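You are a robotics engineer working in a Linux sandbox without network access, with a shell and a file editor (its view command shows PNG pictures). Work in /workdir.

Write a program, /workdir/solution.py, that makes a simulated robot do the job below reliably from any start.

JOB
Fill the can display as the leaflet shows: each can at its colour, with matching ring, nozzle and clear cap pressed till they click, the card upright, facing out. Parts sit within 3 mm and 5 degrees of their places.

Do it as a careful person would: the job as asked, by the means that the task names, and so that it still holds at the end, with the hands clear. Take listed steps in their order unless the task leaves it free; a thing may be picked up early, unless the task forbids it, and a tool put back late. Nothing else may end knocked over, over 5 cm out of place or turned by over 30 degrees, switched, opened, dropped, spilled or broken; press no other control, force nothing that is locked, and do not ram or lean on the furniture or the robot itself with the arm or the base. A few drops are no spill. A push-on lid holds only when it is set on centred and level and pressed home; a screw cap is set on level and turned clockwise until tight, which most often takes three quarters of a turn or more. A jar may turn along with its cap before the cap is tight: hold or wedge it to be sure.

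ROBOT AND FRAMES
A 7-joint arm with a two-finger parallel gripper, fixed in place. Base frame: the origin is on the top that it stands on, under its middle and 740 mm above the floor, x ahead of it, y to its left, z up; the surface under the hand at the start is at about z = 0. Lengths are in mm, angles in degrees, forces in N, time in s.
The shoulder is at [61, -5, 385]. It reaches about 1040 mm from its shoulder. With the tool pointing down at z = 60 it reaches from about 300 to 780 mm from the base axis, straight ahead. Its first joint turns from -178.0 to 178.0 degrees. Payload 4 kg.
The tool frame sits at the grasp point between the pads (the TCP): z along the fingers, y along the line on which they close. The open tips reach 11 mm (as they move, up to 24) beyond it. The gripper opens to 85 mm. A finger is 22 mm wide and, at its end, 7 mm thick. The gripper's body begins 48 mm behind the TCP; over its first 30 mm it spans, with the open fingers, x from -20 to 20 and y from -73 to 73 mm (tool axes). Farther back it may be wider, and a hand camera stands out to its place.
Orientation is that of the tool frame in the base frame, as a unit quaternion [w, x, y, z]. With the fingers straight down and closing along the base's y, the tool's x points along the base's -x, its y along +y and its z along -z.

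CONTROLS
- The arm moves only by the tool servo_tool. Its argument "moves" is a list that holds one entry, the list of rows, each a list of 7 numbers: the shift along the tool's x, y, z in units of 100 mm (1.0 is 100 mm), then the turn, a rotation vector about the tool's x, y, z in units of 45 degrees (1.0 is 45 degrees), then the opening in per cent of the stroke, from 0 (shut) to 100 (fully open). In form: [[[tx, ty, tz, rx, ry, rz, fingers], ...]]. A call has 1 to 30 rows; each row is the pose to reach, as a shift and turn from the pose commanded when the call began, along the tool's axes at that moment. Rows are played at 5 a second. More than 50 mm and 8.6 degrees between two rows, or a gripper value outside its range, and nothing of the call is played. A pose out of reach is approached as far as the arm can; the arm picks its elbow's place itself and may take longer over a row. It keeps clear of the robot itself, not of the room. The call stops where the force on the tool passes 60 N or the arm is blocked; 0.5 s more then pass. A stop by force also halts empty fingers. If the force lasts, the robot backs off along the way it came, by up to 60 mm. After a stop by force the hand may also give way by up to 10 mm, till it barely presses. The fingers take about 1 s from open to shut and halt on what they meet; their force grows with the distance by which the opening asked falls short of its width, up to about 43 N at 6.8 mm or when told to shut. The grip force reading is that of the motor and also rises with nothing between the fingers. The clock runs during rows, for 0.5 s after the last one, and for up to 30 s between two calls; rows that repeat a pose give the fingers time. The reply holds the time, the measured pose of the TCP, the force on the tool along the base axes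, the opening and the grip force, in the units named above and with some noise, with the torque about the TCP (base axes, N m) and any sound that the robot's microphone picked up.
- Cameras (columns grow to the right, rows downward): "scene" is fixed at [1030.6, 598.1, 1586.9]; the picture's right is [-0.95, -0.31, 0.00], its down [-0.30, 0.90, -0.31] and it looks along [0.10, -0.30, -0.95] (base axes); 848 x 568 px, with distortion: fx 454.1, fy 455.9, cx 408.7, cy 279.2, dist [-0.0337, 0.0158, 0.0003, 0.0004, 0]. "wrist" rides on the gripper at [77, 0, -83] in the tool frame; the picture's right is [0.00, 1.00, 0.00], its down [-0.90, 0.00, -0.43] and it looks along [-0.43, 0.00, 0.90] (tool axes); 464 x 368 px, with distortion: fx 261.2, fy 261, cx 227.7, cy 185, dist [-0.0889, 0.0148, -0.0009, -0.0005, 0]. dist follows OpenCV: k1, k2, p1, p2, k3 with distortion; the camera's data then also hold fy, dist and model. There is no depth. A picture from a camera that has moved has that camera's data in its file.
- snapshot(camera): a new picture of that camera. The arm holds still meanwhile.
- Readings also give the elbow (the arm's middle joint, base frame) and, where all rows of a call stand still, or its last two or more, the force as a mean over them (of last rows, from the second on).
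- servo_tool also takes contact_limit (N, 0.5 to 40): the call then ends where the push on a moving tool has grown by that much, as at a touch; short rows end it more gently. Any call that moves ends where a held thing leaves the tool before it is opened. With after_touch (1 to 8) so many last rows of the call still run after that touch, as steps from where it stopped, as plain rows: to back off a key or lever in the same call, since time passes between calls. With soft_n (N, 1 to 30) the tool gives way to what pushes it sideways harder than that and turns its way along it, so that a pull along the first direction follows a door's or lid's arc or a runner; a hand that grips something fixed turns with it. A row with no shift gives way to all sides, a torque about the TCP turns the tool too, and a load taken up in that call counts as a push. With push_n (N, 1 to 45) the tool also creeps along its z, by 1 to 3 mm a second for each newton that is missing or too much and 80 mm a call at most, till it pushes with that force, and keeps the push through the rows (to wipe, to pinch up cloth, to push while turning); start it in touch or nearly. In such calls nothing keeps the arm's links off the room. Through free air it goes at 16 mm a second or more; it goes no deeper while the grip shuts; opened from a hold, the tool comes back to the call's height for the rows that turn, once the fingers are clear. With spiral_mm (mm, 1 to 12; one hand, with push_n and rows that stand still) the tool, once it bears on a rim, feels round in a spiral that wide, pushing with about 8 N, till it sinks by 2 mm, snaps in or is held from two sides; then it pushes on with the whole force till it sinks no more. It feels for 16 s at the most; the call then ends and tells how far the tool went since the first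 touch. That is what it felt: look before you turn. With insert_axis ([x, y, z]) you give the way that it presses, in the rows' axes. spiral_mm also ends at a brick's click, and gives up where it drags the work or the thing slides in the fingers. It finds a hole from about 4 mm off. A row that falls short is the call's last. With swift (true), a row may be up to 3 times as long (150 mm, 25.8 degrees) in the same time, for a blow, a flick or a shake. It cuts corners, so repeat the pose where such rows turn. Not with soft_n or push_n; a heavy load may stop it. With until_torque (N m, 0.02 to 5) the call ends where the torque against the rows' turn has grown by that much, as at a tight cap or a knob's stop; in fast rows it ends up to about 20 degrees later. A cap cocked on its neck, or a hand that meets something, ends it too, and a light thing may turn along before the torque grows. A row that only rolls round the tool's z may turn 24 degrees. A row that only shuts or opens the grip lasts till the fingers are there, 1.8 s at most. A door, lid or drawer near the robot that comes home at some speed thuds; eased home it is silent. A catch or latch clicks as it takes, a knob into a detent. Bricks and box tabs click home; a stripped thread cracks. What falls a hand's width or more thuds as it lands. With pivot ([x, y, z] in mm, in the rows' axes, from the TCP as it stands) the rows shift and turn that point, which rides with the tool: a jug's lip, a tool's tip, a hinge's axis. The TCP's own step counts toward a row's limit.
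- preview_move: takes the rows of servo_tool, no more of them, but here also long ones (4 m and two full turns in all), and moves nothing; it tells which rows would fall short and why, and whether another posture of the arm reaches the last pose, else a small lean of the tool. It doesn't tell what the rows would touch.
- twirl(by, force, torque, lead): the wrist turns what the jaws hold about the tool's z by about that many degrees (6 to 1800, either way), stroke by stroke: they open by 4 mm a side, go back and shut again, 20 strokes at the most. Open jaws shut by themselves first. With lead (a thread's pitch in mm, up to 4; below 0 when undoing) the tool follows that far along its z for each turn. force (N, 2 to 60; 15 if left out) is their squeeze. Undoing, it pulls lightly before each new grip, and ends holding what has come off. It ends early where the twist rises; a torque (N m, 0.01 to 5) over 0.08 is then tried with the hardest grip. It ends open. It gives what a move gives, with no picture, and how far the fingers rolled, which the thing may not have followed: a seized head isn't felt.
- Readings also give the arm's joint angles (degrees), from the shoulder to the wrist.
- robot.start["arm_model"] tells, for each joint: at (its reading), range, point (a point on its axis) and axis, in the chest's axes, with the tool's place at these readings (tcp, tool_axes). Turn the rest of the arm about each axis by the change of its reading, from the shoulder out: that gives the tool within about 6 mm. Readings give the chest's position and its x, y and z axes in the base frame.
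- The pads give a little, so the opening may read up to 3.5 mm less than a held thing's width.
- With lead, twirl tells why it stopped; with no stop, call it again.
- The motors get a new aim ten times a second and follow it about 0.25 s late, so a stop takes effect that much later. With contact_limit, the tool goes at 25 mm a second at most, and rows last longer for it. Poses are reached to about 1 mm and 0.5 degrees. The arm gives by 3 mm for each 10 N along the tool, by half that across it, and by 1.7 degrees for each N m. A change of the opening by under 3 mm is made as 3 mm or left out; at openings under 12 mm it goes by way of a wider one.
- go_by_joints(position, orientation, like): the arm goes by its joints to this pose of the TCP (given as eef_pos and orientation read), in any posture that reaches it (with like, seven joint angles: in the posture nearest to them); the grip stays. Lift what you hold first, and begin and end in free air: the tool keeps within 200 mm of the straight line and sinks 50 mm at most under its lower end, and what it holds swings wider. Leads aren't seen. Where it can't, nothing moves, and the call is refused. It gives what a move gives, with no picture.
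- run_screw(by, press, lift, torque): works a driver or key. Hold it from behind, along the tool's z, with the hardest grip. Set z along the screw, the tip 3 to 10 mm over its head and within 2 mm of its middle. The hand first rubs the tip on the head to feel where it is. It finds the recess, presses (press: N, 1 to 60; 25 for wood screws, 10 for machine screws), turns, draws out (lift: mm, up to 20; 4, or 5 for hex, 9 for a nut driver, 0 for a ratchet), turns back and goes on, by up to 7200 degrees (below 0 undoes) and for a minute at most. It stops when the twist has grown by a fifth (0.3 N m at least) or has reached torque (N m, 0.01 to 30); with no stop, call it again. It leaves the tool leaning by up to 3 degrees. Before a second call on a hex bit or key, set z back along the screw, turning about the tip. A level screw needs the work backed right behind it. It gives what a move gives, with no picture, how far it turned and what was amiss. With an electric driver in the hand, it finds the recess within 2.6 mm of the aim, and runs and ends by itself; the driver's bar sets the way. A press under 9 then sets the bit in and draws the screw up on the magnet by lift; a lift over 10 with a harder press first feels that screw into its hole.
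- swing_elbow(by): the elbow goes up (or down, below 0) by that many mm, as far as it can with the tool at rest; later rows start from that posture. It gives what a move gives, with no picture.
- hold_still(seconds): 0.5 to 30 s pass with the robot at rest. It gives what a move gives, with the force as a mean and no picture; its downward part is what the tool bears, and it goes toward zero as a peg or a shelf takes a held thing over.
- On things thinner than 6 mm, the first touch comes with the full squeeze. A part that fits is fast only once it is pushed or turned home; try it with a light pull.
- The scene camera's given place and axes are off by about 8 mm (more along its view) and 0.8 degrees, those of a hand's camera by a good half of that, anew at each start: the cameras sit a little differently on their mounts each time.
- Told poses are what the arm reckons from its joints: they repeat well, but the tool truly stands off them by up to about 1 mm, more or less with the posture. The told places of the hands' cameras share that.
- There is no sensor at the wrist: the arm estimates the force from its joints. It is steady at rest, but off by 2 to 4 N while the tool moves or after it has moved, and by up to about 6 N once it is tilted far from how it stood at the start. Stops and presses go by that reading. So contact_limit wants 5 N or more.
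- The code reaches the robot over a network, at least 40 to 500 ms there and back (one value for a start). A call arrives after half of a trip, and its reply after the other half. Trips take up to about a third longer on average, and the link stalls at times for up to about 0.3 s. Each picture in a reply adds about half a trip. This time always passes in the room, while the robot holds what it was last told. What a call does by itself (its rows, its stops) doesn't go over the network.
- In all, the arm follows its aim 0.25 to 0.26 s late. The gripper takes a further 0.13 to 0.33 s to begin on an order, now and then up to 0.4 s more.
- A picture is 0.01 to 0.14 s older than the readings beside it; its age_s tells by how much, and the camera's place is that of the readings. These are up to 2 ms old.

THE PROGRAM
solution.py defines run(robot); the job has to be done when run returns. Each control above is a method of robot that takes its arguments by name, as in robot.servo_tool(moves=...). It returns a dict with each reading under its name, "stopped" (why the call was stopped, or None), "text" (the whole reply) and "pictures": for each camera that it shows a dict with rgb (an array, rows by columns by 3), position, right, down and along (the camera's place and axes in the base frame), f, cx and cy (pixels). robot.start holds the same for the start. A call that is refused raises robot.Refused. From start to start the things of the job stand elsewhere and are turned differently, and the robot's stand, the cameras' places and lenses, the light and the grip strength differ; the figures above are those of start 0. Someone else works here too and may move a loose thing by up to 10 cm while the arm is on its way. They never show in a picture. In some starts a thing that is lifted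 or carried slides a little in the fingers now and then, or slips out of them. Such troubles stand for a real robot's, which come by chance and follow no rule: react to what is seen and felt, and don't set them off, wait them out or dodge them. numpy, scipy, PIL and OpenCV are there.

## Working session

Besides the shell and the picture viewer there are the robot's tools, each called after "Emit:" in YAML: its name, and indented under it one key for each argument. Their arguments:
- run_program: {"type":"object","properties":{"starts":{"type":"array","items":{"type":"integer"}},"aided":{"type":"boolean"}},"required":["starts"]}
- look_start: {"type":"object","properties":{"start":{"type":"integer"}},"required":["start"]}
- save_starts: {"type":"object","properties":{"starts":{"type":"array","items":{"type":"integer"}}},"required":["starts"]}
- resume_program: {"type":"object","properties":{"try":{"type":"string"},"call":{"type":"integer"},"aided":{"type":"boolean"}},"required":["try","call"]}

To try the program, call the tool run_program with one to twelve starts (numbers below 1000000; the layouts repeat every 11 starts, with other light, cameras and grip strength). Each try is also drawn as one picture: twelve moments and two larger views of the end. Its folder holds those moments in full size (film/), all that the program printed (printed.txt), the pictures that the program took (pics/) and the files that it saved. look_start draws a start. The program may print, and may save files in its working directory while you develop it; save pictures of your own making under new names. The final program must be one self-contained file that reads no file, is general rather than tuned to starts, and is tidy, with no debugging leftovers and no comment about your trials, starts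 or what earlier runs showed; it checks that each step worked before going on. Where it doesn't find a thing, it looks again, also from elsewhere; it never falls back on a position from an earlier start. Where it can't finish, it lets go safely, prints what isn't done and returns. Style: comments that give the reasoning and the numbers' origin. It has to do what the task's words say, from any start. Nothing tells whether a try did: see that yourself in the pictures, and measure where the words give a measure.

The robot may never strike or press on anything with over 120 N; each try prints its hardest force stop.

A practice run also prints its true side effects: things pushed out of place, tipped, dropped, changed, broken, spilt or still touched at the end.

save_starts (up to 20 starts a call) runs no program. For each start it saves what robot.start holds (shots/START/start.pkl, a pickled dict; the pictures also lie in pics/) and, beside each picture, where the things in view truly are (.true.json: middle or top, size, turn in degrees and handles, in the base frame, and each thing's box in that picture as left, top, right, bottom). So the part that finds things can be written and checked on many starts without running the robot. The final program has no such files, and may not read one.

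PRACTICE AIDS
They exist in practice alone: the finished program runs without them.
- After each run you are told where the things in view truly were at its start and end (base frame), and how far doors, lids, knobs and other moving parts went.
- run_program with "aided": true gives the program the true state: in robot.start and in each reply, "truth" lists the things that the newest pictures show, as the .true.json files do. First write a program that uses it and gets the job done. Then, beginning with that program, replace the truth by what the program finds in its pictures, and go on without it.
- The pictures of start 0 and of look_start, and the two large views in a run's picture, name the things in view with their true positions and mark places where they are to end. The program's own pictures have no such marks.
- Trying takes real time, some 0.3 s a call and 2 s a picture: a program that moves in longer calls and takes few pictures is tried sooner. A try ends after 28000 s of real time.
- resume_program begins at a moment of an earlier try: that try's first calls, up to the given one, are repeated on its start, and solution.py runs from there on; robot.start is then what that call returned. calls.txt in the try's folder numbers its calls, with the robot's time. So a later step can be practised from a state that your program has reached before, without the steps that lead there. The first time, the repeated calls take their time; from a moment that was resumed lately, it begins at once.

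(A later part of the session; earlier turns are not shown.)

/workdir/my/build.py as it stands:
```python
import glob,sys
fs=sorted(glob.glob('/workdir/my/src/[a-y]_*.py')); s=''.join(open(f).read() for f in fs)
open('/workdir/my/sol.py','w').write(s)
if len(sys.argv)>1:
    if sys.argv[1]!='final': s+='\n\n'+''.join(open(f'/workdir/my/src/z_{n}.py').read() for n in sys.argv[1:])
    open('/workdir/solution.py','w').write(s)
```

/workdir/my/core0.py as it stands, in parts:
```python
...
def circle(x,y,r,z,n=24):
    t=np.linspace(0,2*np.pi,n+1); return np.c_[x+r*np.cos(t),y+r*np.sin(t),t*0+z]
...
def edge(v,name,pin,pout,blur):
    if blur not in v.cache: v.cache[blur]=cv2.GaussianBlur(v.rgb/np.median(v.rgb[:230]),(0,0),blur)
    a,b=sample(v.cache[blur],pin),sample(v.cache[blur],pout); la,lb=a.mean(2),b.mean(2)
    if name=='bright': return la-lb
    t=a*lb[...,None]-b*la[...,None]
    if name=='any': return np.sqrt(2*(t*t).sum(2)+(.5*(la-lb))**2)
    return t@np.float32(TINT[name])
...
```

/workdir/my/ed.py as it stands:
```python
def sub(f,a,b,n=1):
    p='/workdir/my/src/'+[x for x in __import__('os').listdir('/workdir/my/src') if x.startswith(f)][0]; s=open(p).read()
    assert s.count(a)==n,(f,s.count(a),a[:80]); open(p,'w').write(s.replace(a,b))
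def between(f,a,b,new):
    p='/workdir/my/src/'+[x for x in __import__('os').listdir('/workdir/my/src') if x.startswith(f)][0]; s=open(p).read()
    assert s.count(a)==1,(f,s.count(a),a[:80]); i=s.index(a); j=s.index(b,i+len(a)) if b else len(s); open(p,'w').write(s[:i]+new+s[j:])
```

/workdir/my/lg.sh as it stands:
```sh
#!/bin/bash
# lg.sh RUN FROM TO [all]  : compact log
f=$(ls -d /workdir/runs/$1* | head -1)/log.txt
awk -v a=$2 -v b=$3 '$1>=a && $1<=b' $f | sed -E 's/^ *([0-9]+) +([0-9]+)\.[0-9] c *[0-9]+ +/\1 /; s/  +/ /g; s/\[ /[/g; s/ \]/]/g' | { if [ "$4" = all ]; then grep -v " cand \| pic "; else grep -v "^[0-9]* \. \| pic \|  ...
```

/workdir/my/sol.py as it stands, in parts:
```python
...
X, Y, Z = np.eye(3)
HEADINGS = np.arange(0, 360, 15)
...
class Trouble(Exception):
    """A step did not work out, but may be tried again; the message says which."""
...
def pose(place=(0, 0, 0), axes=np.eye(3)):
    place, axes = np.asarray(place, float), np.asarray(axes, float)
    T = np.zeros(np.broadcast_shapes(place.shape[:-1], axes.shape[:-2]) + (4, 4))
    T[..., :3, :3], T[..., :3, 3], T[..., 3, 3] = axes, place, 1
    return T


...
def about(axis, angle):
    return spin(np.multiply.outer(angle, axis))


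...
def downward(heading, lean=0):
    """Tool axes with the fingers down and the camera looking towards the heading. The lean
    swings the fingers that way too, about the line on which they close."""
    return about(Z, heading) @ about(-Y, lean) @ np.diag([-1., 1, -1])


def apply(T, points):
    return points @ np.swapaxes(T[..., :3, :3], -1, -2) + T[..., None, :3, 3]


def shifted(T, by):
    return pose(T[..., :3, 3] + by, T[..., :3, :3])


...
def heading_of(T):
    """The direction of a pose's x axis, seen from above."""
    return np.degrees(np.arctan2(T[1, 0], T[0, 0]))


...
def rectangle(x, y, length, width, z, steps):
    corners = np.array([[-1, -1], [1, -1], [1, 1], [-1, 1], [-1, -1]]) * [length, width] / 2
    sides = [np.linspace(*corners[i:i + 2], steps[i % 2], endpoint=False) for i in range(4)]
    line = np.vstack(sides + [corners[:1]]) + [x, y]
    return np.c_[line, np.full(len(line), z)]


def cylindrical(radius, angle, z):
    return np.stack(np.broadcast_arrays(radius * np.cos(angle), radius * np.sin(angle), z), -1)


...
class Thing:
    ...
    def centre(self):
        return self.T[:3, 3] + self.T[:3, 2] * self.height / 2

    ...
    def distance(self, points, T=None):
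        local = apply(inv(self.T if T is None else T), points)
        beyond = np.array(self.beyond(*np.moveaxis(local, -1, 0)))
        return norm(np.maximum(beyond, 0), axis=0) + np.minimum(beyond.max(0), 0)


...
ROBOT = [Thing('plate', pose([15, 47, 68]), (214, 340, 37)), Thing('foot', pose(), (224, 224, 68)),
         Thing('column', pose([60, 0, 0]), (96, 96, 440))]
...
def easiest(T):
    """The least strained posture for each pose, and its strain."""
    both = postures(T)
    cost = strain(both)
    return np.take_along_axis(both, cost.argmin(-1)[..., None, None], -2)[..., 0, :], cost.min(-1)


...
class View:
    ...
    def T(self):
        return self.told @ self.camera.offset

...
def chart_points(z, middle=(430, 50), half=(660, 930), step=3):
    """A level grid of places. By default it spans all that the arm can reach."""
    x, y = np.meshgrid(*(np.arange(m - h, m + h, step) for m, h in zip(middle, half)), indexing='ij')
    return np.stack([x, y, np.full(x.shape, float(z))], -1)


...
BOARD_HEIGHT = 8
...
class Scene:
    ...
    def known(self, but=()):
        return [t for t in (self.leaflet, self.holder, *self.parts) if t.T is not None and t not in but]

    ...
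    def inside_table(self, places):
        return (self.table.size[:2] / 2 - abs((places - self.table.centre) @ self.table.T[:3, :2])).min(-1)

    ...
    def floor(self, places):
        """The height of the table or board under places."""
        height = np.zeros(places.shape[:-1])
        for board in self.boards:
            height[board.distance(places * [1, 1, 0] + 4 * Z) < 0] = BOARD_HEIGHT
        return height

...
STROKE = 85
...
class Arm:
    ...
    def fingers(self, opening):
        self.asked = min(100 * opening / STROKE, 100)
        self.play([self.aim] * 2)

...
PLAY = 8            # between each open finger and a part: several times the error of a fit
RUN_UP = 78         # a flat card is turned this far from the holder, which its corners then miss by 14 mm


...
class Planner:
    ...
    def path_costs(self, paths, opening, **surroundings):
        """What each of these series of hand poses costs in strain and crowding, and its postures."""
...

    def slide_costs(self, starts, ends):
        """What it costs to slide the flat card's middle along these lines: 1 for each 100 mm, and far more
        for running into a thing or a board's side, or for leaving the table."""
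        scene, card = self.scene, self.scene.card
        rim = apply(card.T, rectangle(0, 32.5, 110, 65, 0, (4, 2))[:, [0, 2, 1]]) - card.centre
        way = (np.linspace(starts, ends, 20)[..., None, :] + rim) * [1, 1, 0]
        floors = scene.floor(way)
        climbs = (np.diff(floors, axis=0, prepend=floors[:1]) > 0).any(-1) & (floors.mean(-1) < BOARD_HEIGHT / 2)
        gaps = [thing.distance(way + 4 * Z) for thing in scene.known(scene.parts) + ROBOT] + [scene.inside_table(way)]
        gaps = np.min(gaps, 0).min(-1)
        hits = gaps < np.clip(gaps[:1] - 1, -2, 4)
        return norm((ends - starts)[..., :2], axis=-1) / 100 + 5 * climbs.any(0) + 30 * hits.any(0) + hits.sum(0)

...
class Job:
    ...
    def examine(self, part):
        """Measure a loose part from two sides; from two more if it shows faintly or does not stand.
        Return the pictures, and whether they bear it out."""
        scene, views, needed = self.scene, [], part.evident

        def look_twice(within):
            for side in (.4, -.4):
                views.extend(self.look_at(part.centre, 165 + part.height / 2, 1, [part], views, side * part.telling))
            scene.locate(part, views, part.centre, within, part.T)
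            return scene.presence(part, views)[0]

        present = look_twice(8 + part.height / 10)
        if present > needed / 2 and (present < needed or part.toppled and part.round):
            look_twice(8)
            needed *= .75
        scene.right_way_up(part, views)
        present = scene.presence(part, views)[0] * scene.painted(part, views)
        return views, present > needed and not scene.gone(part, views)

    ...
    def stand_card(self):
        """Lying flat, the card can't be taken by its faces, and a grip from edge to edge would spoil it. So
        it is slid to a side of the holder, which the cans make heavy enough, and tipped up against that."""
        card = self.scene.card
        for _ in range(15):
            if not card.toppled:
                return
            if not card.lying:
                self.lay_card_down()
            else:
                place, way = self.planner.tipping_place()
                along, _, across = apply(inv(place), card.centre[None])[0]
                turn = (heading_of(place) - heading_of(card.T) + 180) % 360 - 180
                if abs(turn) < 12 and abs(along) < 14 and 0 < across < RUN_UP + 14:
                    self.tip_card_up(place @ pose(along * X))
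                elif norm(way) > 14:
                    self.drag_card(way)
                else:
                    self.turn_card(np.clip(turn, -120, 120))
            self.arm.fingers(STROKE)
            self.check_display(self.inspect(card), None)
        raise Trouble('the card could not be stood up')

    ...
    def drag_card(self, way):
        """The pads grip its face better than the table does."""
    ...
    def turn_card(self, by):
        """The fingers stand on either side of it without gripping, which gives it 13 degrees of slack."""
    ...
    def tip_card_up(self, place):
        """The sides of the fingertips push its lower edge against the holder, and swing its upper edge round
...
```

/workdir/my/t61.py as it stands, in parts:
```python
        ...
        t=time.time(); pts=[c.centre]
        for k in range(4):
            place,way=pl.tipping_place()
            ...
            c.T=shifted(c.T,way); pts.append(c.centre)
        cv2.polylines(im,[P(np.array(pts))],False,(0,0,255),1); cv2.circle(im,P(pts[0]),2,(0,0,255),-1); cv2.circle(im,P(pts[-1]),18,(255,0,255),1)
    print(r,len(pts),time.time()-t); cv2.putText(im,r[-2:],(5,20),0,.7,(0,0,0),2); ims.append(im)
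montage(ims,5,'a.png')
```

View /workdir/my/a.png

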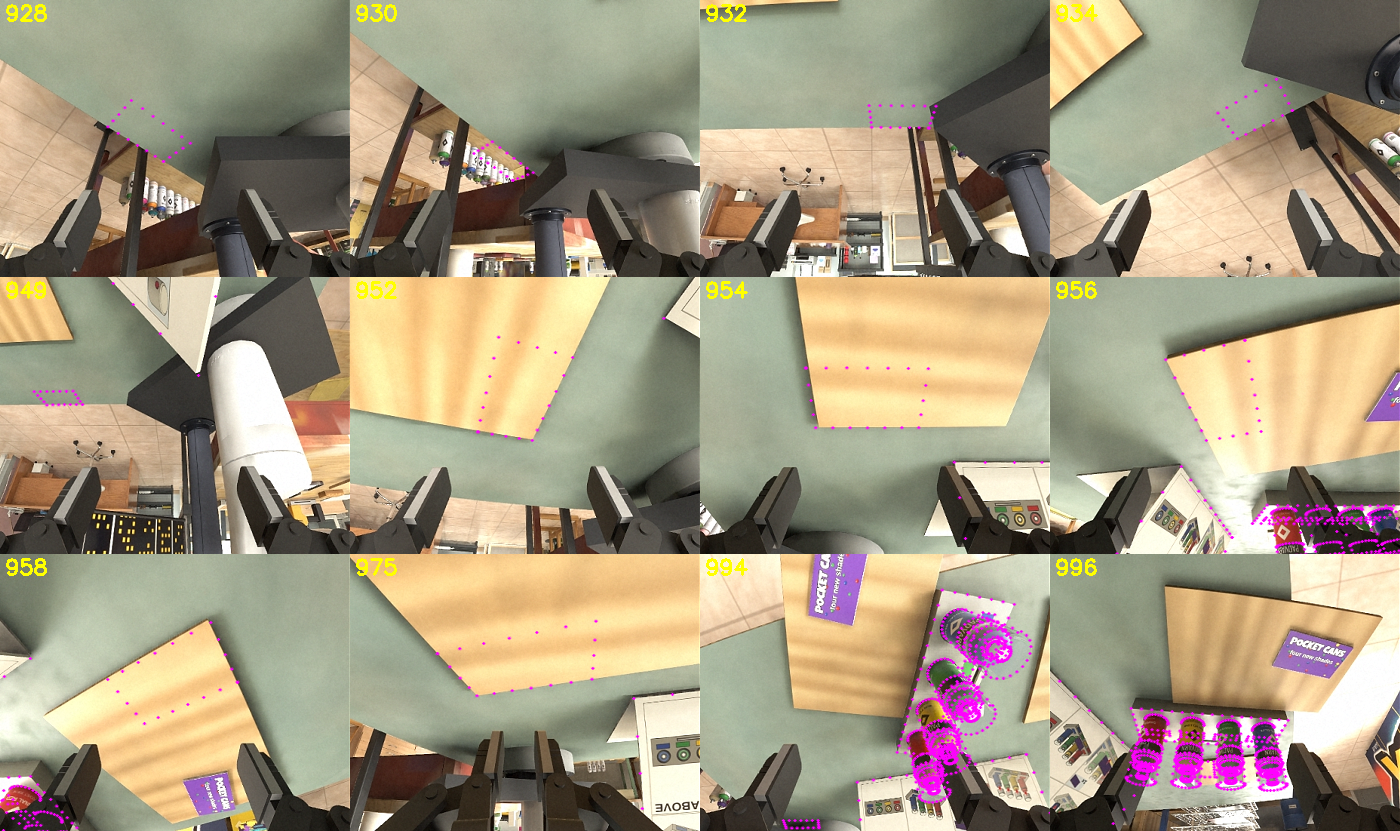

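```bash
cd /workdir/runs; grep -h "= card" 01[6-9]*/log.txt 020*/log.txt 02[1-9]*/log.txt 03[0-2]*/log.txt | sed -E 's/.*ERR/ERR/; s/  +/ /g' | awk '{print}' | sort -u | cut -c1-110 | head -90
```

```text
ERR [ 0. -0.6 0. ] tilt 90/90 dyaw-0.0 pres [1.0, 1.0]
ERR [ 0.1 0.3 -0.5] tilt 0/0 dyaw0.5 pres [0.96, 0.99]
ERR [ 0.2 -0.4 0. ] tilt 90/90 dyaw0.0 pres [1.0, 1.0]
ERR [ 0.2 -0.6 -0. ] tilt 90/90 dyaw0.0 pres [1.0, 1.0]
ERR [ 0.2 -0.6 0. ] tilt 90/90 dyaw-0.0 pres [1.0, 1.0]
ERR [ 0.3 -0.5 -0.5] tilt 0/0 dyaw-0.3 pres [0.96, 0.88]
ERR [ 0.4 -0.4 -0. ] tilt 90/90 dyaw-0.2 pres [1.0, 1.0]
ERR [ 0.4 -1. 0. ] tilt 90/90 dyaw-0.3 pres [1.0, 1.0]
ERR [ 0.4 0.2 -0.5] tilt 0/0 dyaw0.3 pres [0.89, 0.98]
ERR [ 0.5 -0.5 -0.5] tilt 0/0 dyaw-0.5 pres [0.91, 0.98]
ERR [ 0.5 0.2 -0.5] tilt 0/0 dyaw-0.4 pres [0.89, 1.0]
ERR [ 0.5 0.7 -0.5] tilt 0/0 dyaw0.1 pres [1.0, 0.98]
ERR [ 0.7 0.5 -0.5] tilt 0/0 dyaw-0.2 pres [0.93, 0.89]
ERR [ 16.3 -17.5 30.5] tilt 180/90 dyaw-1.7 pres [0.66, 0.86, 0.24, 0.78]
ERR [ 16.4 -18.3 30.5] tilt 180/90 dyaw-0.9 pres [0.63, 0.86, 0.24, 0.79]
ERR [ 17.7 -15.4 30.5] tilt 180/90 dyaw0.2 pres [0.7, 0.7, 0.37, 0.41]
ERR [-0. -0.3 -0. ] tilt 90/90 dyaw0.1 pres [1.0, 1.0]
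ERR [-0. -0.6 0. ] tilt 90/90 dyaw0.6 pres [1.0, 1.0]
ERR [-0. 0. -0.5] tilt 0/0 dyaw-0.2 pres [0.98, 0.98]
ERR [-0. 0.2 -0.5] tilt 0/0 dyaw0.3 pres [0.95, 0.97]
ERR [-0.1 -0.1 -0. ] tilt 90/90 dyaw0.6 pres [1.0, 1.0]
ERR [-0.1 -0.2 -0.5] tilt 0/0 dyaw0.5 pres [0.9, 0.86]
ERR [-0.2 -0.4 0. ] tilt 90/90 dyaw-0.4 pres [1.0, 1.0]
ERR [-0.2 -0.7 0. ] tilt 90/90 dyaw-0.0 pres [1.0, 1.0]
ERR [-0.2 -0.8 -0. ] tilt 90/90 dyaw0.8 pres [1.0, 1.0]
ERR [-0.2 -1.1 -0.5] tilt 0/0 dyaw-0.5 pres [0.94, 0.95]
ERR [-0.3 -0.1 -0. ] tilt 90/90 dyaw-0.3 pres [1.0, 1.0]
ERR [-0.3 -0.3 0. ] tilt 90/90 dyaw0.1 pres [1.0, 1.0]
ERR [-0.3 -0.5 -0.5] tilt 0/0 dyaw0.2 pres [0.92, 0.95]
ERR [-0.4 -0.1 0. ] tilt 90/90 dyaw0.3 pres [1.0, 1.0]
ERR [-0.4 0.5 -0. ] tilt 90/90 dyaw-0.5 pres [1.0, 1.0]
ERR [-0.5 -0. -0. ] tilt 90/90 dyaw0.1 pres [1.0, 1.0]
ERR [-0.5 -0.2 -0. ] tilt 90/90 dyaw0.6 pres [1.0, 1.0]
ERR [-0.5 -0.3 0. ] tilt 90/90 dyaw0.5 pres [1.0, 1.0]
ERR [-0.5 -0.7 -0.5] tilt 0/0 dyaw-0.3 pres [0.87, 0.92]
ERR [-0.5 0. -0. ] tilt 90/90 dyaw-0.3 pres [1.0, 1.0]
ERR [-0.5 0.1 -0. ] tilt 90/90 dyaw0.5 pres [1.0, 1.0]
ERR [-0.5 0.4 -0. ] tilt 90/90 dyaw0.2 pres [1.0, 1.0]
ERR [-0.6 -0. 0. ] tilt 90/90 dyaw0.3 pres [1.0, 1.0]
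ERR [-0.6 -0.1 -0. ] tilt 90/90 dyaw0.3 pres [1.0, 1.0]
ERR [-0.6 -0.7 -0.5] tilt 0/0 dyaw-0.1 pres [0.92, 0.95]
ERR [-0.6 0.3 0. ] tilt 90/90 dyaw-0.2 pres [1.0, 1.0]
ERR [-0.6 0.6 -0. ] tilt 90/90 dyaw-0.4 pres [1.0, 1.0]
ERR [-0.7 -0.2 -0.5] tilt 0/0 dyaw-0.4 pres [0.98, 0.93]
ERR [-0.7 -0.3 -0. ] tilt 90/90 dyaw0.2 pres [1.0, 1.0]
ERR [-0.7 0.4 -0.5] tilt 0/0 dyaw-0.0 pres [0.93, 0.8]
ERR [-0.8 -0. -0.5] tilt 0/0 dyaw0.1 pres [0.98, 0.92]
ERR [-0.8 -0.2 -0. ] tilt 90/90 dyaw0.2 pres [1.0, 1.0]
ERR [-0.8 -0.2 -0.5] tilt 0/0 dyaw-0.3 pres [0.95, 0.98]
ERR [-0.8 -0.6 -0. ] tilt 90/90 dyaw-0.1 pres [1.0, 1.0]
ERR [-1. 0.1 -0.5] tilt 0/0 dyaw0.0 pres [1.0, 0.94]
ERR [-1.3 -1. -0.5] tilt 0/3 dyaw-0.1 pres [0.86, 0.85]
```

```bash
cd /workdir/my; cat > e26.py <<'EOF'
from ed import *
sub('h_','''            look_twice(8)
            needed *= .75
''','''            look_twice(8)
            needed *= .75 if part.round else 1          # the card never shows faintly
''')
sub('g_','''RUN_UP = 78         # a flat card is turned this far from the holder, which its corners then miss by 14 mm
''','')
between('g_','    def slide_costs',None,'''    def flat_room(self, places):
        """The gap between low places and the things on the table, or its edge."""
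        scene = self.scene
        gaps = [thing.distance(places * [1, 1, 0] + 15 * Z) for thing in scene.known(scene.parts) + ROBOT]
        return np.min(gaps + [scene.inside_table(places)], 0)

    def slide(self, goals, costs):
        """Which of these poses of the flat card, each with its own cost, it is best slid to, and the first
        straight leg of the way: one corner will do to get round the holder or a board."""
        card = self.scene.card
        ends = apply(goals, card.pivot * Z[None])
        rims = (apply(goals, rectangle(0, 32.5, 110, 65, 0, (4, 2))[:, [0, 2, 1]]) - ends)[:, None]
        corners = np.vstack([card.centre, chart_points(0, card.centre[:2], (400, 400), 50).reshape(-1, 3)])
        corners = corners[np.r_[True, np.isfinite(easiest(pose(corners[1:] + 30 * Z, downward(0)))[1])]]

        def leg(*stops):
            # 1 for each 100 mm, and far more for running into a board's side or a thing, or off the table.
            a, b = np.broadcast_arrays(*stops, ends)[:2]
            way = np.linspace(a, b, 16)[..., None, :] + rims
            floors, gaps = self.scene.floor(way), self.flat_room(way).min(-1)
            climbs = (np.diff(floors, axis=0) > 0).any(-1) & (floors[1:].mean(-1) < BOARD_HEIGHT / 2)
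            hits = gaps < np.clip(gaps[:1] - 1, -12, 3)
            return norm((b - a)[..., :2], axis=-1) / 100 + 5 * climbs.any(0) + 30 * hits.any(0) + hits.sum(0)

        total = costs[:, None] + leg(card.centre, corners) + leg(corners, ends) + np.arange(len(corners)).clip(0, 1)
        best, corner = np.unravel_index(total.argmin(), total.shape)
        return best, ((corners[corner] if corner else ends[best, 0]) - card.centre) * [1, 1, 0]

    def tipping_place(self):
        """The best pose for the flat card with its lower edge against the holder, and the next leg of its way
        to just short of that."""
        scene, card, holder = self.scene, self.scene.card, self.scene.holder
        sides = np.array([pose(axes=about(Z, 90 * i)) @ pose([holder.size[i % 2] / 2, along, 2])
                          for i in range(4) for along in (range(-105, 106, 35) if i % 2 else (-20, 0, 20))])
        places = holder.T @ sides @ pose(axes=about(Y, 90) @ about(Z, 90 * np.sign(card.T[2, 1])))
        # The card, and the fingertips beyond it, need bare table. Off the holder's middle, a push would turn it.
        needed = apply(places, np.vstack([rectangle(0, 42, 116, 68, 0, (4, 2)),
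                                          rectangle(0, 95, 70, 36, 0, (3, 1))])[:, [0, 2, 1]])
        costs = 8 * ((scene.floor(needed) > 0) | (self.flat_room(needed) < 0)).sum(1) + abs(sides[:, :2, 3]).min(1) / 100
        costs += 2 * (places[:, :3, 0] @ card.T[:3, 0] < .95)
        tips = apply(places, np.outer([100, 42, 15], Z)) + np.outer([35, 35, 78], Z)
        headings = [[heading_of(place) + side] for place in places for side in (90, -90)]
        costs += self.path_costs(pose(tips.repeat(2, 0), downward(headings)), 50, ignore=[card])[0].reshape(-1, 2).min(1)
        best, way = self.slide(places @ pose(8 * Z), costs)
        return places[best], way

    def turning_way(self, place):
        """The next leg of the flat card's way to where it has level room to be turned, not far from a place."""
        card = self.scene.card
        shifts = chart_points(0, (0, 0), (300, 300), 15).reshape(-1, 3)
        yards = (card.centre + shifts)[:, None] + cylindrical(68, np.radians(HEADINGS), 0)
        costs = 8 * ((np.ptp(self.scene.floor(yards), axis=1) > 0) + 5 * (self.flat_room(yards).min(1) < 0))
        costs = costs + norm(card.centre + shifts - place[:3, 3], axis=1) / 200 + shifts.any(1)
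        near = np.argsort(costs + norm(shifts, axis=1) / 100)[:90:3]
        return self.slide(shifted(card.T, shifts[near]), costs[near])[1]
''')
between('h_','''                place, way = self.planner.tipping_place()''','''            self.arm.fingers(STROKE)
            self.check_display''','''                place, way = self.planner.tipping_place()
                along, _, across = apply(inv(place), card.centre[None])[0]
                turn = (heading_of(place) - heading_of(card.T) + 180) % 360 - 180
                if abs(turn) > 8:
                    way = self.planner.turning_way(place)
                if abs(turn) > 8 and norm(way) < 16:
                    self.turn_card(np.clip(turn, -120, 120))
                elif abs(turn) > 8 or abs(along) > 12 or not 0 < across < 48:
                    self.drag_card(way)
                else:
                    self.tip_card_up(place @ pose(along * X))
''')
EOF
python e26.py; python build.py debug
python - <<'EOF'
s=open('/workdir/my/t61.py').read()
a=s.index("        for k in range(4):"); b=s.index("        cv2.polylines(im,[P(np.array(pts))]")
s=s[:a]+'''        for k in range(9):
            place,way=pl.tipping_place()
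            along,_,across=apply(inv(place),c.centre[None])[0]; turn=(heading_of(place)-heading_of(c.T)+180)%360-180
            if abs(turn)>8: way=pl.turning_way(place)
            if abs(turn)>8 and norm(way)<16:
                c.T=pose(c.centre,about(Z,np.clip(turn,-120,120)))@shifted(c.T,-c.centre); cv2.circle(im,P(c.centre),3,(0,160,255),-1)
            elif abs(turn)>8 or abs(along)>12 or not 0<across<48: c.T=shifted(c.T,way); pts.append(c.centre)
            else: break
        ks.append(k)
        cv2.polylines(im,[P(apply(c.T,rectangle(0,32.5,110,65,0,(1,1))[:,[0,2,1]]))],True,(255,0,255),1)
'''+s[b:].replace("; cv2.circle(im,P(pts[-1]),18,(255,0,255),1)","")
s=s.replace("    n=0\n","    n=0; ks=[]\n").replace("print(r,len(pts),","print(r,ks,")
open('/workdir/my/t61.py','w').write(s)
EOF
python t61.py
```

```text
020_start33 [4, 3, 4, 4, 3, 3, 3] 3.080145835876465
020_start34 none
020_start35 [3, 1, 1, 3, 3, 3, 3] 2.4181065559387207
020_start36 [2, 4, 3, 2, 3, 2, 3] 2.363269805908203
020_start37 [3, 4, 2, 4, 5, 3, 4] 2.170477867126465
020_start38 [3, 3, 4, 1, 4, 3, 2] 1.4020283222198486
020_start39 [4, 3, 2, 3, 3, 4, 4] 3.5200676918029785
020_start40 [3, 4, 3, 4, 2, 2, 3] 2.481086015701294
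020_start41 [2, 3, 3, 3, 3, 3, 3] 1.7608633041381836
020_start42 [2, 3, 3, 3, 3, 4, 3] 2.7042863368988037
020_start43 [3, 4, 4, 3, 3, 2, 3] 2.720773458480835
```

View /workdir/my/a.png

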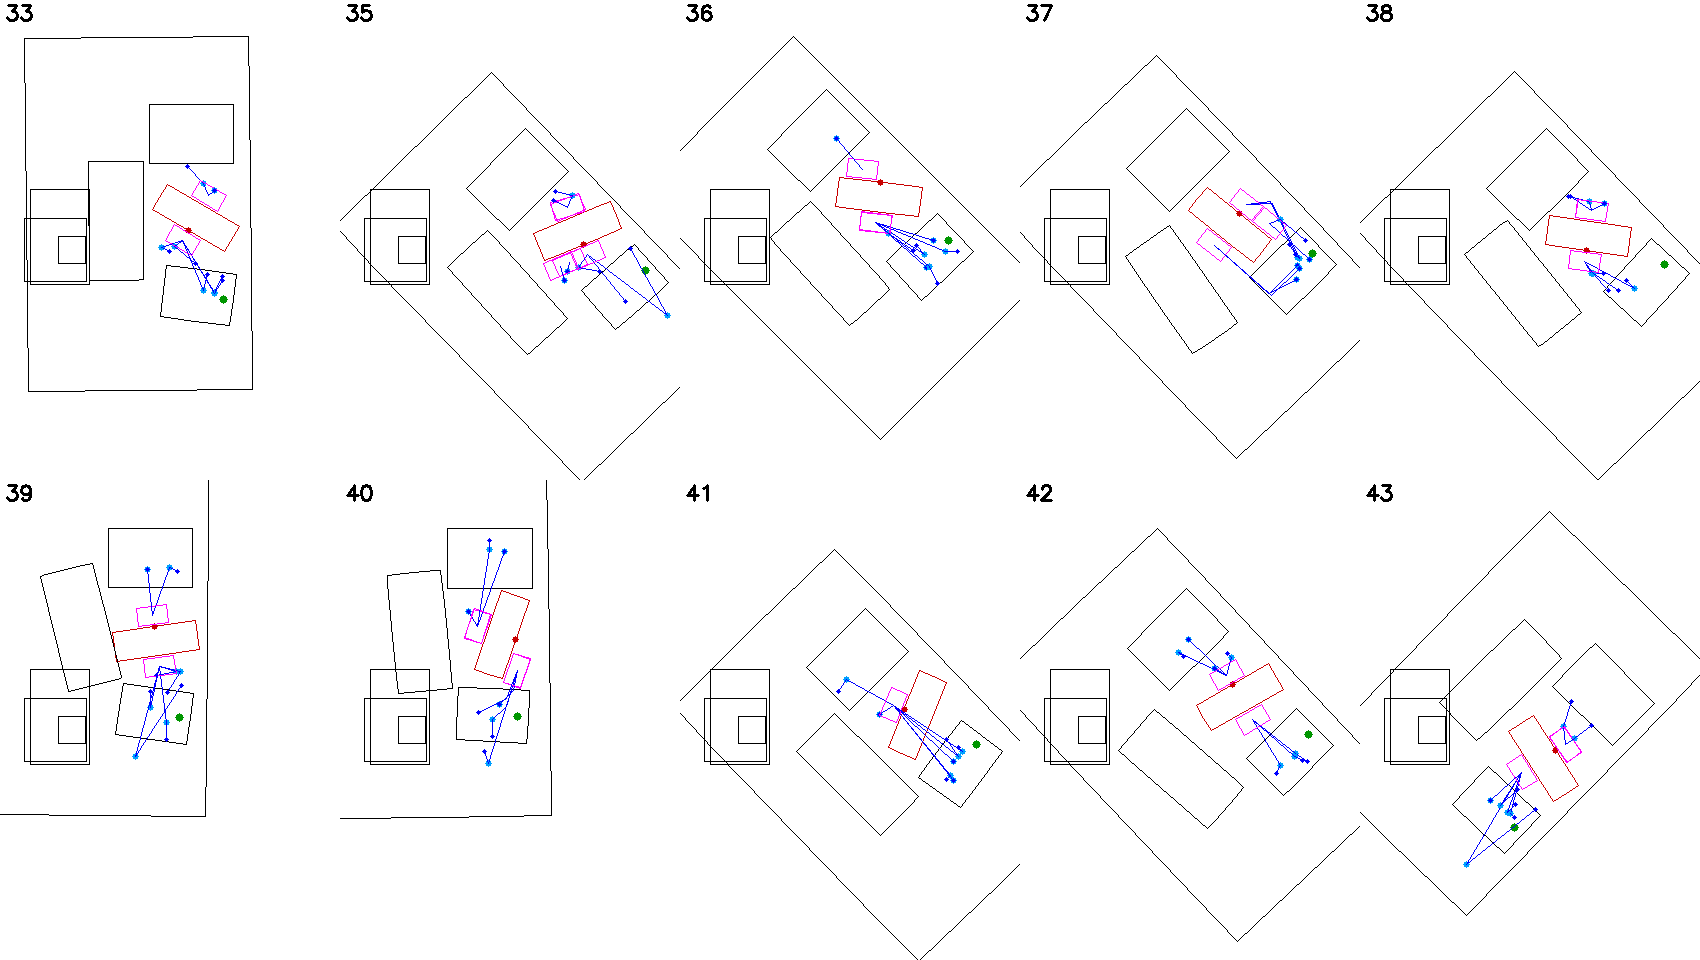

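```bash
cd /workdir/my; cat > e27.py <<'EOF'
from ed import *
sub('g_','''            a, b = np.broadcast_arrays(*stops, ends)[:2]
            way = np.linspace(a, b, 16)[..., None, :] + rims
            floors, gaps = self.scene.floor(way), self.flat_room(way).min(-1)
            climbs = (np.diff(floors, axis=0) > 0).any(-1) & (floors[1:].mean(-1) < BOARD_HEIGHT / 2)
            hits = gaps < np.clip(gaps[:1] - 1, -12, 3)
            return norm((b - a)[..., :2], axis=-1) / 100 + 5 * climbs.any(0) + 30 * hits.any(0) + hits.sum(0)
''','''            a, b = np.broadcast_arrays(*stops, ends)[:2]
            middles = np.linspace(a, b, 16)
            way = middles[..., None, :] + rims
            climbs = (np.diff(self.scene.floor(way), axis=0) > 0).any(-1) & (self.scene.floor(middles[:-1]) == 0)
            gaps = self.flat_room(way).min(-1)
            hits = np.maximum(np.clip(gaps[:1] - 1, -12, 3) - gaps, 0).max(0)
            return norm((b - a)[..., :2], axis=-1) / 100 + 3 * climbs.sum(0) + 5 * hits
''')
sub('g_','''        best, corner = np.unravel_index(total.argmin(), total.shape)
''','''        if not total.min() < 60:
            raise Trouble('the fallen card is hemmed in')
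        best, corner = np.unravel_index(total.argmin(), total.shape)
''')
EOF
python e27.py; python build.py debug; sed -i 's/^            place,way=pl.tipping_place()/            try: place,way=pl.tipping_place()\n            except Trouble: k=-1; break/' t61.py; python t61.py
```

```text
020_start33 [4, 3, 4, 4, 3, 3, 3] 3.382101058959961
020_start34 none
020_start35 [3, 1, 1, 3, 3, 3, 3] 2.6293952465057373
020_start36 [2, 4, 3, 2, 3, 2, 3] 2.57914662361145
020_start37 [3, 4, 2, 4, 5, 3, 4] 2.378096103668213
020_start38 [3, 3, 4, 1, 4, 3, 2] 1.666189193725586
020_start39 [4, 3, 2, 3, 3, 4, 4] 4.4958107471466064
020_start40 [3, 4, 4, 4, 2, 2, 3] 2.631974220275879
020_start41 [-1, -1, 3, 3, -1, -1, -1] 0.24370169639587402
020_start42 [2, 3, 3, 3, 3, 4, 3] 3.0364675521850586
020_start43 [3, 4, 5, 3, 3, 2, 3] 2.930149793624878
```

Emit:
resume_program:
  try: "020_start35"
  call: 925
  aided: true

```text
start 35: the program ran to its end; ended at 1718 s after 129 calls; force stops 0; side effects: none; picture: runs/035_start35/film.png
truly, at the start (base frame, mm): can display holder middle [656.0, 69.0, 15.0], turned 23.0 degrees; red pocket can middle [778.0, -256.0, 71.0], turned 157.0 degrees; yellow pocket can middle [881.0, -172.0, 71.0], turned -45.0 degrees; green pocket can middle [743.0, -153.0, 71.0], turned -139.0 degrees; blue pocket can middle [787.0, -73.0, 71.0], turned -101.0 degrees; display card middle [898.0, -73.0, 41.0], turned 131.0 degrees; red colour ring middle [568.0, 200.0, 6.0], turned 72.0 degrees; spray nozzle middle [526.0, 331.0, 16.0], turned 135.0 degrees; clear overcap middle [453.0, 411.0, 28.0], turned 47.0 degrees; yellow colour ring middle [438.0, 87.0, 11.0], turned -14.0 degrees; spray nozzle middle [458.0, 235.0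, 16.0], turned -43.0 degrees; clear overcap middle [356.0, 372.0, 20.0], turned 61.0 degrees; green colour ring middle [595.0, 267.0, 14.0], turned -142.0 degrees; spray nozzle middle [417.0, 222.0, 16.0], turned 135.0 degrees; clear overcap middle [244.0, 238.0, 23.0], turned 69.0 degrees; blue colour ring middle [479.0, 148.0, 14.0], turned 142.0 degrees
truly, at the end (base frame, mm): can display holder middle [656.0, 69.0, 15.0], turned 23.0 degrees; red pocket can middle [550.0, 43.0, 71.0], turned 154.0 degrees; yellow pocket can middle [616.0, 71.0, 71.0], turned -83.0 degrees; green pocket can middle [682.0, 99.0, 71.0], turned 161.0 degrees; blue pocket can middle [749.0, 127.0, 71.0], turned -86.0 degrees; display card middle [635.0, 119.0, 32.0], turned 23.0 degrees; red colour ring middle [549.0, 43.0, 119.0], turned 147.0 degrees; spray nozzle middle [749.0, 127.0, 134.0], turned 108.0 degrees; clear overcap middle [749.0, 127.0, 129.0], turned 10.0 degrees; yellow colour ring middle [616.0, 71.0, 118.0], turned 51.0 degrees; spray nozzle middle [682.0, 99.0, 134.0], turned -81.0 degrees; clear overcap middle [682.0, 99.0, 128.0], turned 21.0 degrees; green colour ring middle [683.0, 99.0, 119.0], turned -148.0 degrees; spray nozzle middle [616.0, 71.0, 134.0], turned 117.0 degrees; clear overcap middle [616.0, 71.0, 128.0], turned 64.0 degrees; blue colour ring middle [749.0, 127.0, 119.0], turned 125.0 degrees
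truly, parts that move: first print browser page turns from -55 (shut) to 55 (open) degrees: -44 at the start, -44 to -44 on the way, -44 at the end
no place to look from; trying again
no place to look from; trying again
no place to look from; trying again
no place to look from; trying again
no place to look from; trying again
no place to look from; trying again
no place to look from; trying again
Stopped: the card could not be fitted.
Not done: card.
```

```bash
cd /workdir/my; ./lg.sh 035 960 9999 | head -70
```

```text
963 find ['card [505.4 319.2 10.] t90 y31 ERR [0.4 -0.8 0.] tilt 90/90 dyaw-0.7']
967 = card [505.6 319.7 10.] t90 y31 ERR [0.6 -0.3 0.] tilt 90/90 dyaw-0.6 pres [1.0, 1.0]
967 > drag_card
970 place card [505.1 319. 10.] t90 y32 ERR [0.1 -1. 0.] tilt 90/90 dyaw-0.5 pres 0.93 1.00
975 > inspect card
979 = card [504.9 289.9 10.] t90 y31 ERR [-0.1 -1.1 0.] tilt 90/90 dyaw-0.7 pres [1.0, 1.0]
979 display True holder [655.7 66. 15.] t0 y23 ERR [-0.3 -3. 0.] tilt 0/0 dyaw-0.3 pres 0.00 0.00 []
979 > turn_card -8.535490548453595
982 place card [505.2 289.3 10.] t90 y32 ERR [0.2 -1.7 0.] tilt 90/90 dyaw-0.4 pres 1.00 1.00
987 > inspect card
991 = card [504.9 289.8 10.] t90 y23 ERR [-0.1 -0.2 -0.] tilt 90/90 dyaw-0.2 pres [1.0, 1.0]
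991 display True holder [655.7 66. 15.] t0 y23 ERR [-0.3 -3. 0.] tilt 0/0 dyaw-0.3 pres 0.00 0.00 []
991 > drag_card
994 place card [506. 289.8 10.] t90 y23 ERR [1. -0.2 -0.] tilt 90/90 dyaw-0.0 pres 1.00 1.00
1000 > inspect card
1005 = card [613.2 163.4 2.] t90 y23 ERR [0.2 -0.6 0.] tilt 90/90 dyaw-0.0 pres [1.0, 1.0]
1005 display True holder [656.1 67.7 15.] t0 y22 ERR [0.1 -1.3 0.] tilt 0/0 dyaw-0.6 pres 1.00 0.12 []
1005 > drag_card
1009 place card [613.3 163.4 2.] t90 y23 ERR [0.3 -0.6 0.] tilt 90/90 dyaw0.2 pres 1.00 1.00
1014 > inspect card
1019 = card [621.8 154.8 2.] t90 y23 ERR [0.8 -1.2 -0.] tilt 90/90 dyaw-0.0 pres [1.0, 1.0]
1019 > find_again holder
1019 > search_holder
1027 display False holder [655.8 67.5 15.] t0 y23 ERR [-0.2 -1.5 -0.] tilt 0/0 dyaw-0.3 pres -0.23 0.24 []
1027 > tip_card_up
1030 place card [621.7 155.1 2.] t90 y23 ERR [0.7 -0.9 -0.] tilt 90/90 dyaw0.3 pres 0.81 0.68
1036 > inspect card
1041 find ['card None']
1041 > search card
1047 find ['card [1084.6 -367.8 5.3] t71 y46 ERR [449.6 -486.8 -26.7] tilt 71/8 dyaw23.2']
1047 !! TROUBLE no place to look from
1047 > pick card
1048 > inspect card
1048 !! TROUBLE no place to look from
1048 > pick card
1049 > inspect card
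1049 !! TROUBLE no place to look from
1049 > pick card
1050 > inspect card
1050 !! TROUBLE no place to look from
1050 > pick card
1051 > inspect card
1051 !! TROUBLE no place to look from
1051 > pick card
1052 > inspect card
1052 !! TROUBLE no place to look from
1052 > pick card
1053 > inspect card
1053 !! TROUBLE no place to look from
1053 > withdraw
1054 END
```

```bash
cd /workdir/my; ./lg.sh 035 1027 1047 all | head -40; grep " cand " ../runs/035_start35/log.txt | tail -12 | cut -c1-100; python ov.py 035 1014-1047 4
```

```text
1027 display False holder [655.8 67.5 15.] t0 y23 ERR [-0.2 -1.5 -0.] tilt 0/0 dyaw-0.3 pres -0.23 0.24 []
1027 > tip_card_up
1028 . servo 2 [627.9 172.9 230.3] F [2.7 -1.8 -0.6] op 49.9 g 0.1 q 
1029 . go_by [600.7 204.9 82.7] F [0.6 -1.1 2.6] op 49.9 g 0.0 q [21 57 0 77 0 46 96] 
1030 place card [621.7 155.1 2.] t90 y23 ERR [0.7 -0.9 -0.] tilt 90/90 dyaw0.3 pres 0.81 0.68
1031 . servo 4 [600.2 205.2 43.2] F [1.2 -0.4 0.5] op 49.9 g 0.0 q 
1032 . servo 11 T [601.4 205.4 21.3] F [0.3 1.5 4.] op 49.9 g 0.1 q stopped in row 8: the force on the tool changed by as much as was asked; the commanded pose now lies on the row's line, as far along
1033 . servo 20 [621.9 166.8 62.8] F [1.7 2.4 -0.8] op 49.9 g 0.1 q 
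1034 . servo 11 [636.2 132.6 77.9] F [0.8 2.6 0.5] op 49.9 g 0.0 q 
1035 . servo 4 [632.1 142.3 118.3] F [2.8 0.2 -1.9] op 49.9 g 0.1 q 
1036 . servo 2 [632.1 142.3 118.2] F [2.8 0.2 -1.9] op 84.7 g 0.2 q 
1036 > inspect card
1037 . go_by [616.1 195.1 161.] F [-0.1 -1.7 -0.5] op 84.7 g 0.0 q [34 59 0 65 32 71 56] 
1039 . go_by [616.4 194.1 362.2] F [1.4 -0.5 -1.1] op 84.7 g 0.2 q [34 48 -1 51 31 93 69] 
1040 . go_by [671. -9.8 205.4] F [2.1 1.6 1.3] op 84.7 g 0.1 q [-14 64 1 46 -28 88 -54] 
1041 find ['card None']
1041 > search card
1042 . go_by [687. 147.5 267.1] F [2.4 0.1 -1.4] op 84.7 g 0.0 q [14 60 -1 33 2 93 16] 
1044 . go_by [582.4 212.6 248.3] F [0.8 -0.1 0.3] op 84.7 g 0.0 q [32 43 -1 77 23 64 76] 
1046 . go_by [528.1 118.9 248.5] F [2.1 0. 0.] op 84.7 g 0.1 q [18 24 0 114 15 25 149] 
1047 find ['card [1084.6 -367.8 5.3] t71 y46 ERR [449.6 -486.8 -26.7] tilt 71/8 dyaw23.2']
1047 !! TROUBLE no place to look from
1047 > pick card
 959 1528.2 c  14        cand card [179. 465.  33.] t0 s517 p0.35 v3.0
 959 1528.2 c  14        cand card [280. 565.  32.] t0 s503 p0.40 v2.8
 963 1535.6 c  16        cand card [505. 319.  10.] t92 s1153 p1.00 v1.9
 963 1535.6 c  16        cand card [ 867. -539.   32.] t0 s169 p0.51 v1.3
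1041 1695.3 c  24       cand card [817.  68.  32.] t0 s736 p0.72 v0.8
1047 1709.1 c  24        cand card [ 958. -258.   32.] t0 s408 p0.67 v1.8
1047 1709.1 c  25        cand card [ 968. -247.   32.] t0 s381 p0.66 v1.7
1047 1709.1 c  25        cand card [824. -62.   8.] t87 s388 p0.71 v1.9
1047 1709.1 c  25        cand card [ 851. -174.   10.] t86 s136 p0.48 v1.8
1047 1709.1 c  25        cand card [ 958. -258.   33.] t0 s408 p0.67 v1.8
1047 1709.1 c  25        cand card [1085. -368.    5.] t71 s289 p1.00 v2.0
1047 1709.1 c  25        cand card [844. -45.   9.] t85 s453 p0.74 v1.9
```

View /workdir/my/a.png

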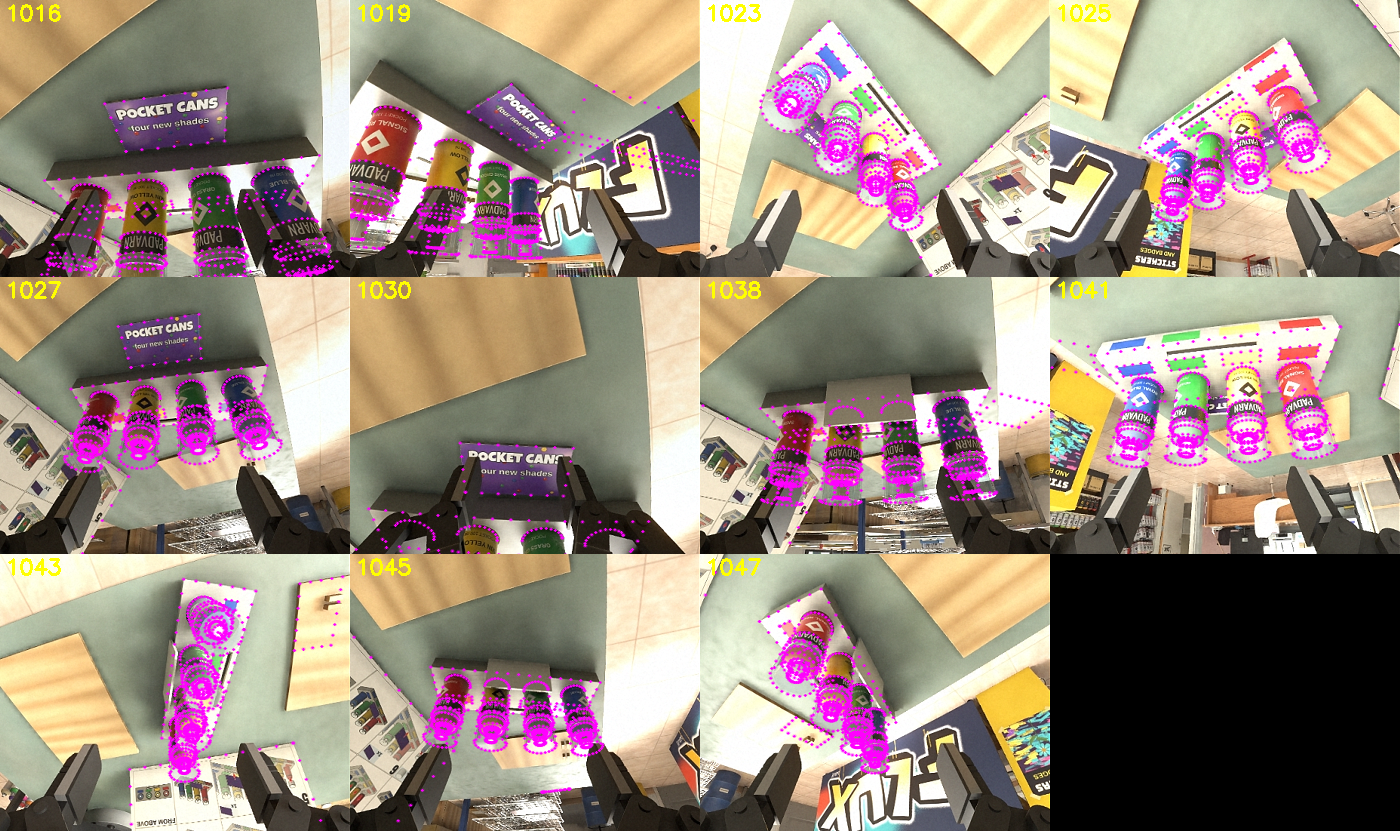

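```bash
cd /workdir/my; cat slips.py; for r in $(ls -d ../runs/01[5-9]_* ../runs/020_*); do grep -H "slipped" $r/log.txt 2>/dev/null | sed -E 's/ +/ /g; s/..\/runs\///; s/\/log.txt//' | cut -c1-100; done
```

```text
# every grasp: part, seconds held, slip / slide
import glob,re,sys,numpy as np
for d in sorted(sum([glob.glob('/workdir/runs/%s*'%a) for a in sys.argv[1:]],[])):
    out=[]; part=None; t0=None; n=0; held=0
    for l in open(d+'/log.txt'):
        w=l.split()
        if len(w)<3 or not w[0].isdigit(): continue
        t=float(w[1])
        if '#### PART' in l: part=l.split('PART')[1].split(); part=part[1] if part[0] in('red','yellow','green','blue') else part[0]
        if ' took ' in l: t0=t; n+=1; out.append(part[:2] if part!='card' else 'CARD' ); out[-1]={'can':'C','ring':'r','nozzle':'n','cap':'p','card':'K'}[part]; e0=None
        if 'slipped' in l: out[-1]+='!%.0fs@%.0f'%(t-t0,t)
        m=re.search(r' grip \[.*ERR \[(.*?)\]',l)
        if m:
            e=np.array([float(x) for x in m.group(1).split()])
            if 2.5<np.linalg.norm(e)<25 and '~' not in out[-1]: out[-1]+='~%.0f'%e[2]
    print(d.split('/')[-1],' '.join(out))
018_start12: 50 162.0 c 56 !! TROUBLE the green can slipped out of the fingers
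018_start12: 72 209.7 c 58 !! TROUBLE the green can slipped out of the fingers
018_start12: 648 1126.6 c 87 !! TROUBLE the card slipped out of the fingers
018_start20: 105 261.6 c 58 !! TROUBLE the blue can slipped out of the fingers
018_start20: 126 307.4 c 59 !! TROUBLE the blue can slipped out of the fingers
018_start20: 206 482.2 c 70 !! TROUBLE the red can slipped out of the fingers
020_start26: 592 1040.9 c 95 !! TROUBLE the card slipped out of the fingers
020_start35: 65 196.6 c 61 !! TROUBLE the green can slipped out of the fingers
020_start35: 87 235.2 c 63 !! TROUBLE the green can slipped out of the fingers
020_start35: 924 1460.1 c 117 !! TROUBLE the card slipped out of the fingers
020_start36: 520 888.3 c 86 !! TROUBLE the cap slipped out of the fingers
020_start36: 567 969.8 c 89 !! TROUBLE the card slipped out of the fingers
020_start42: 75 221.4 c 66 !! TROUBLE the green can slipped out of the fingers
020_start43: 65 177.5 c 56 !! TROUBLE the red can slipped out of the fingers
```

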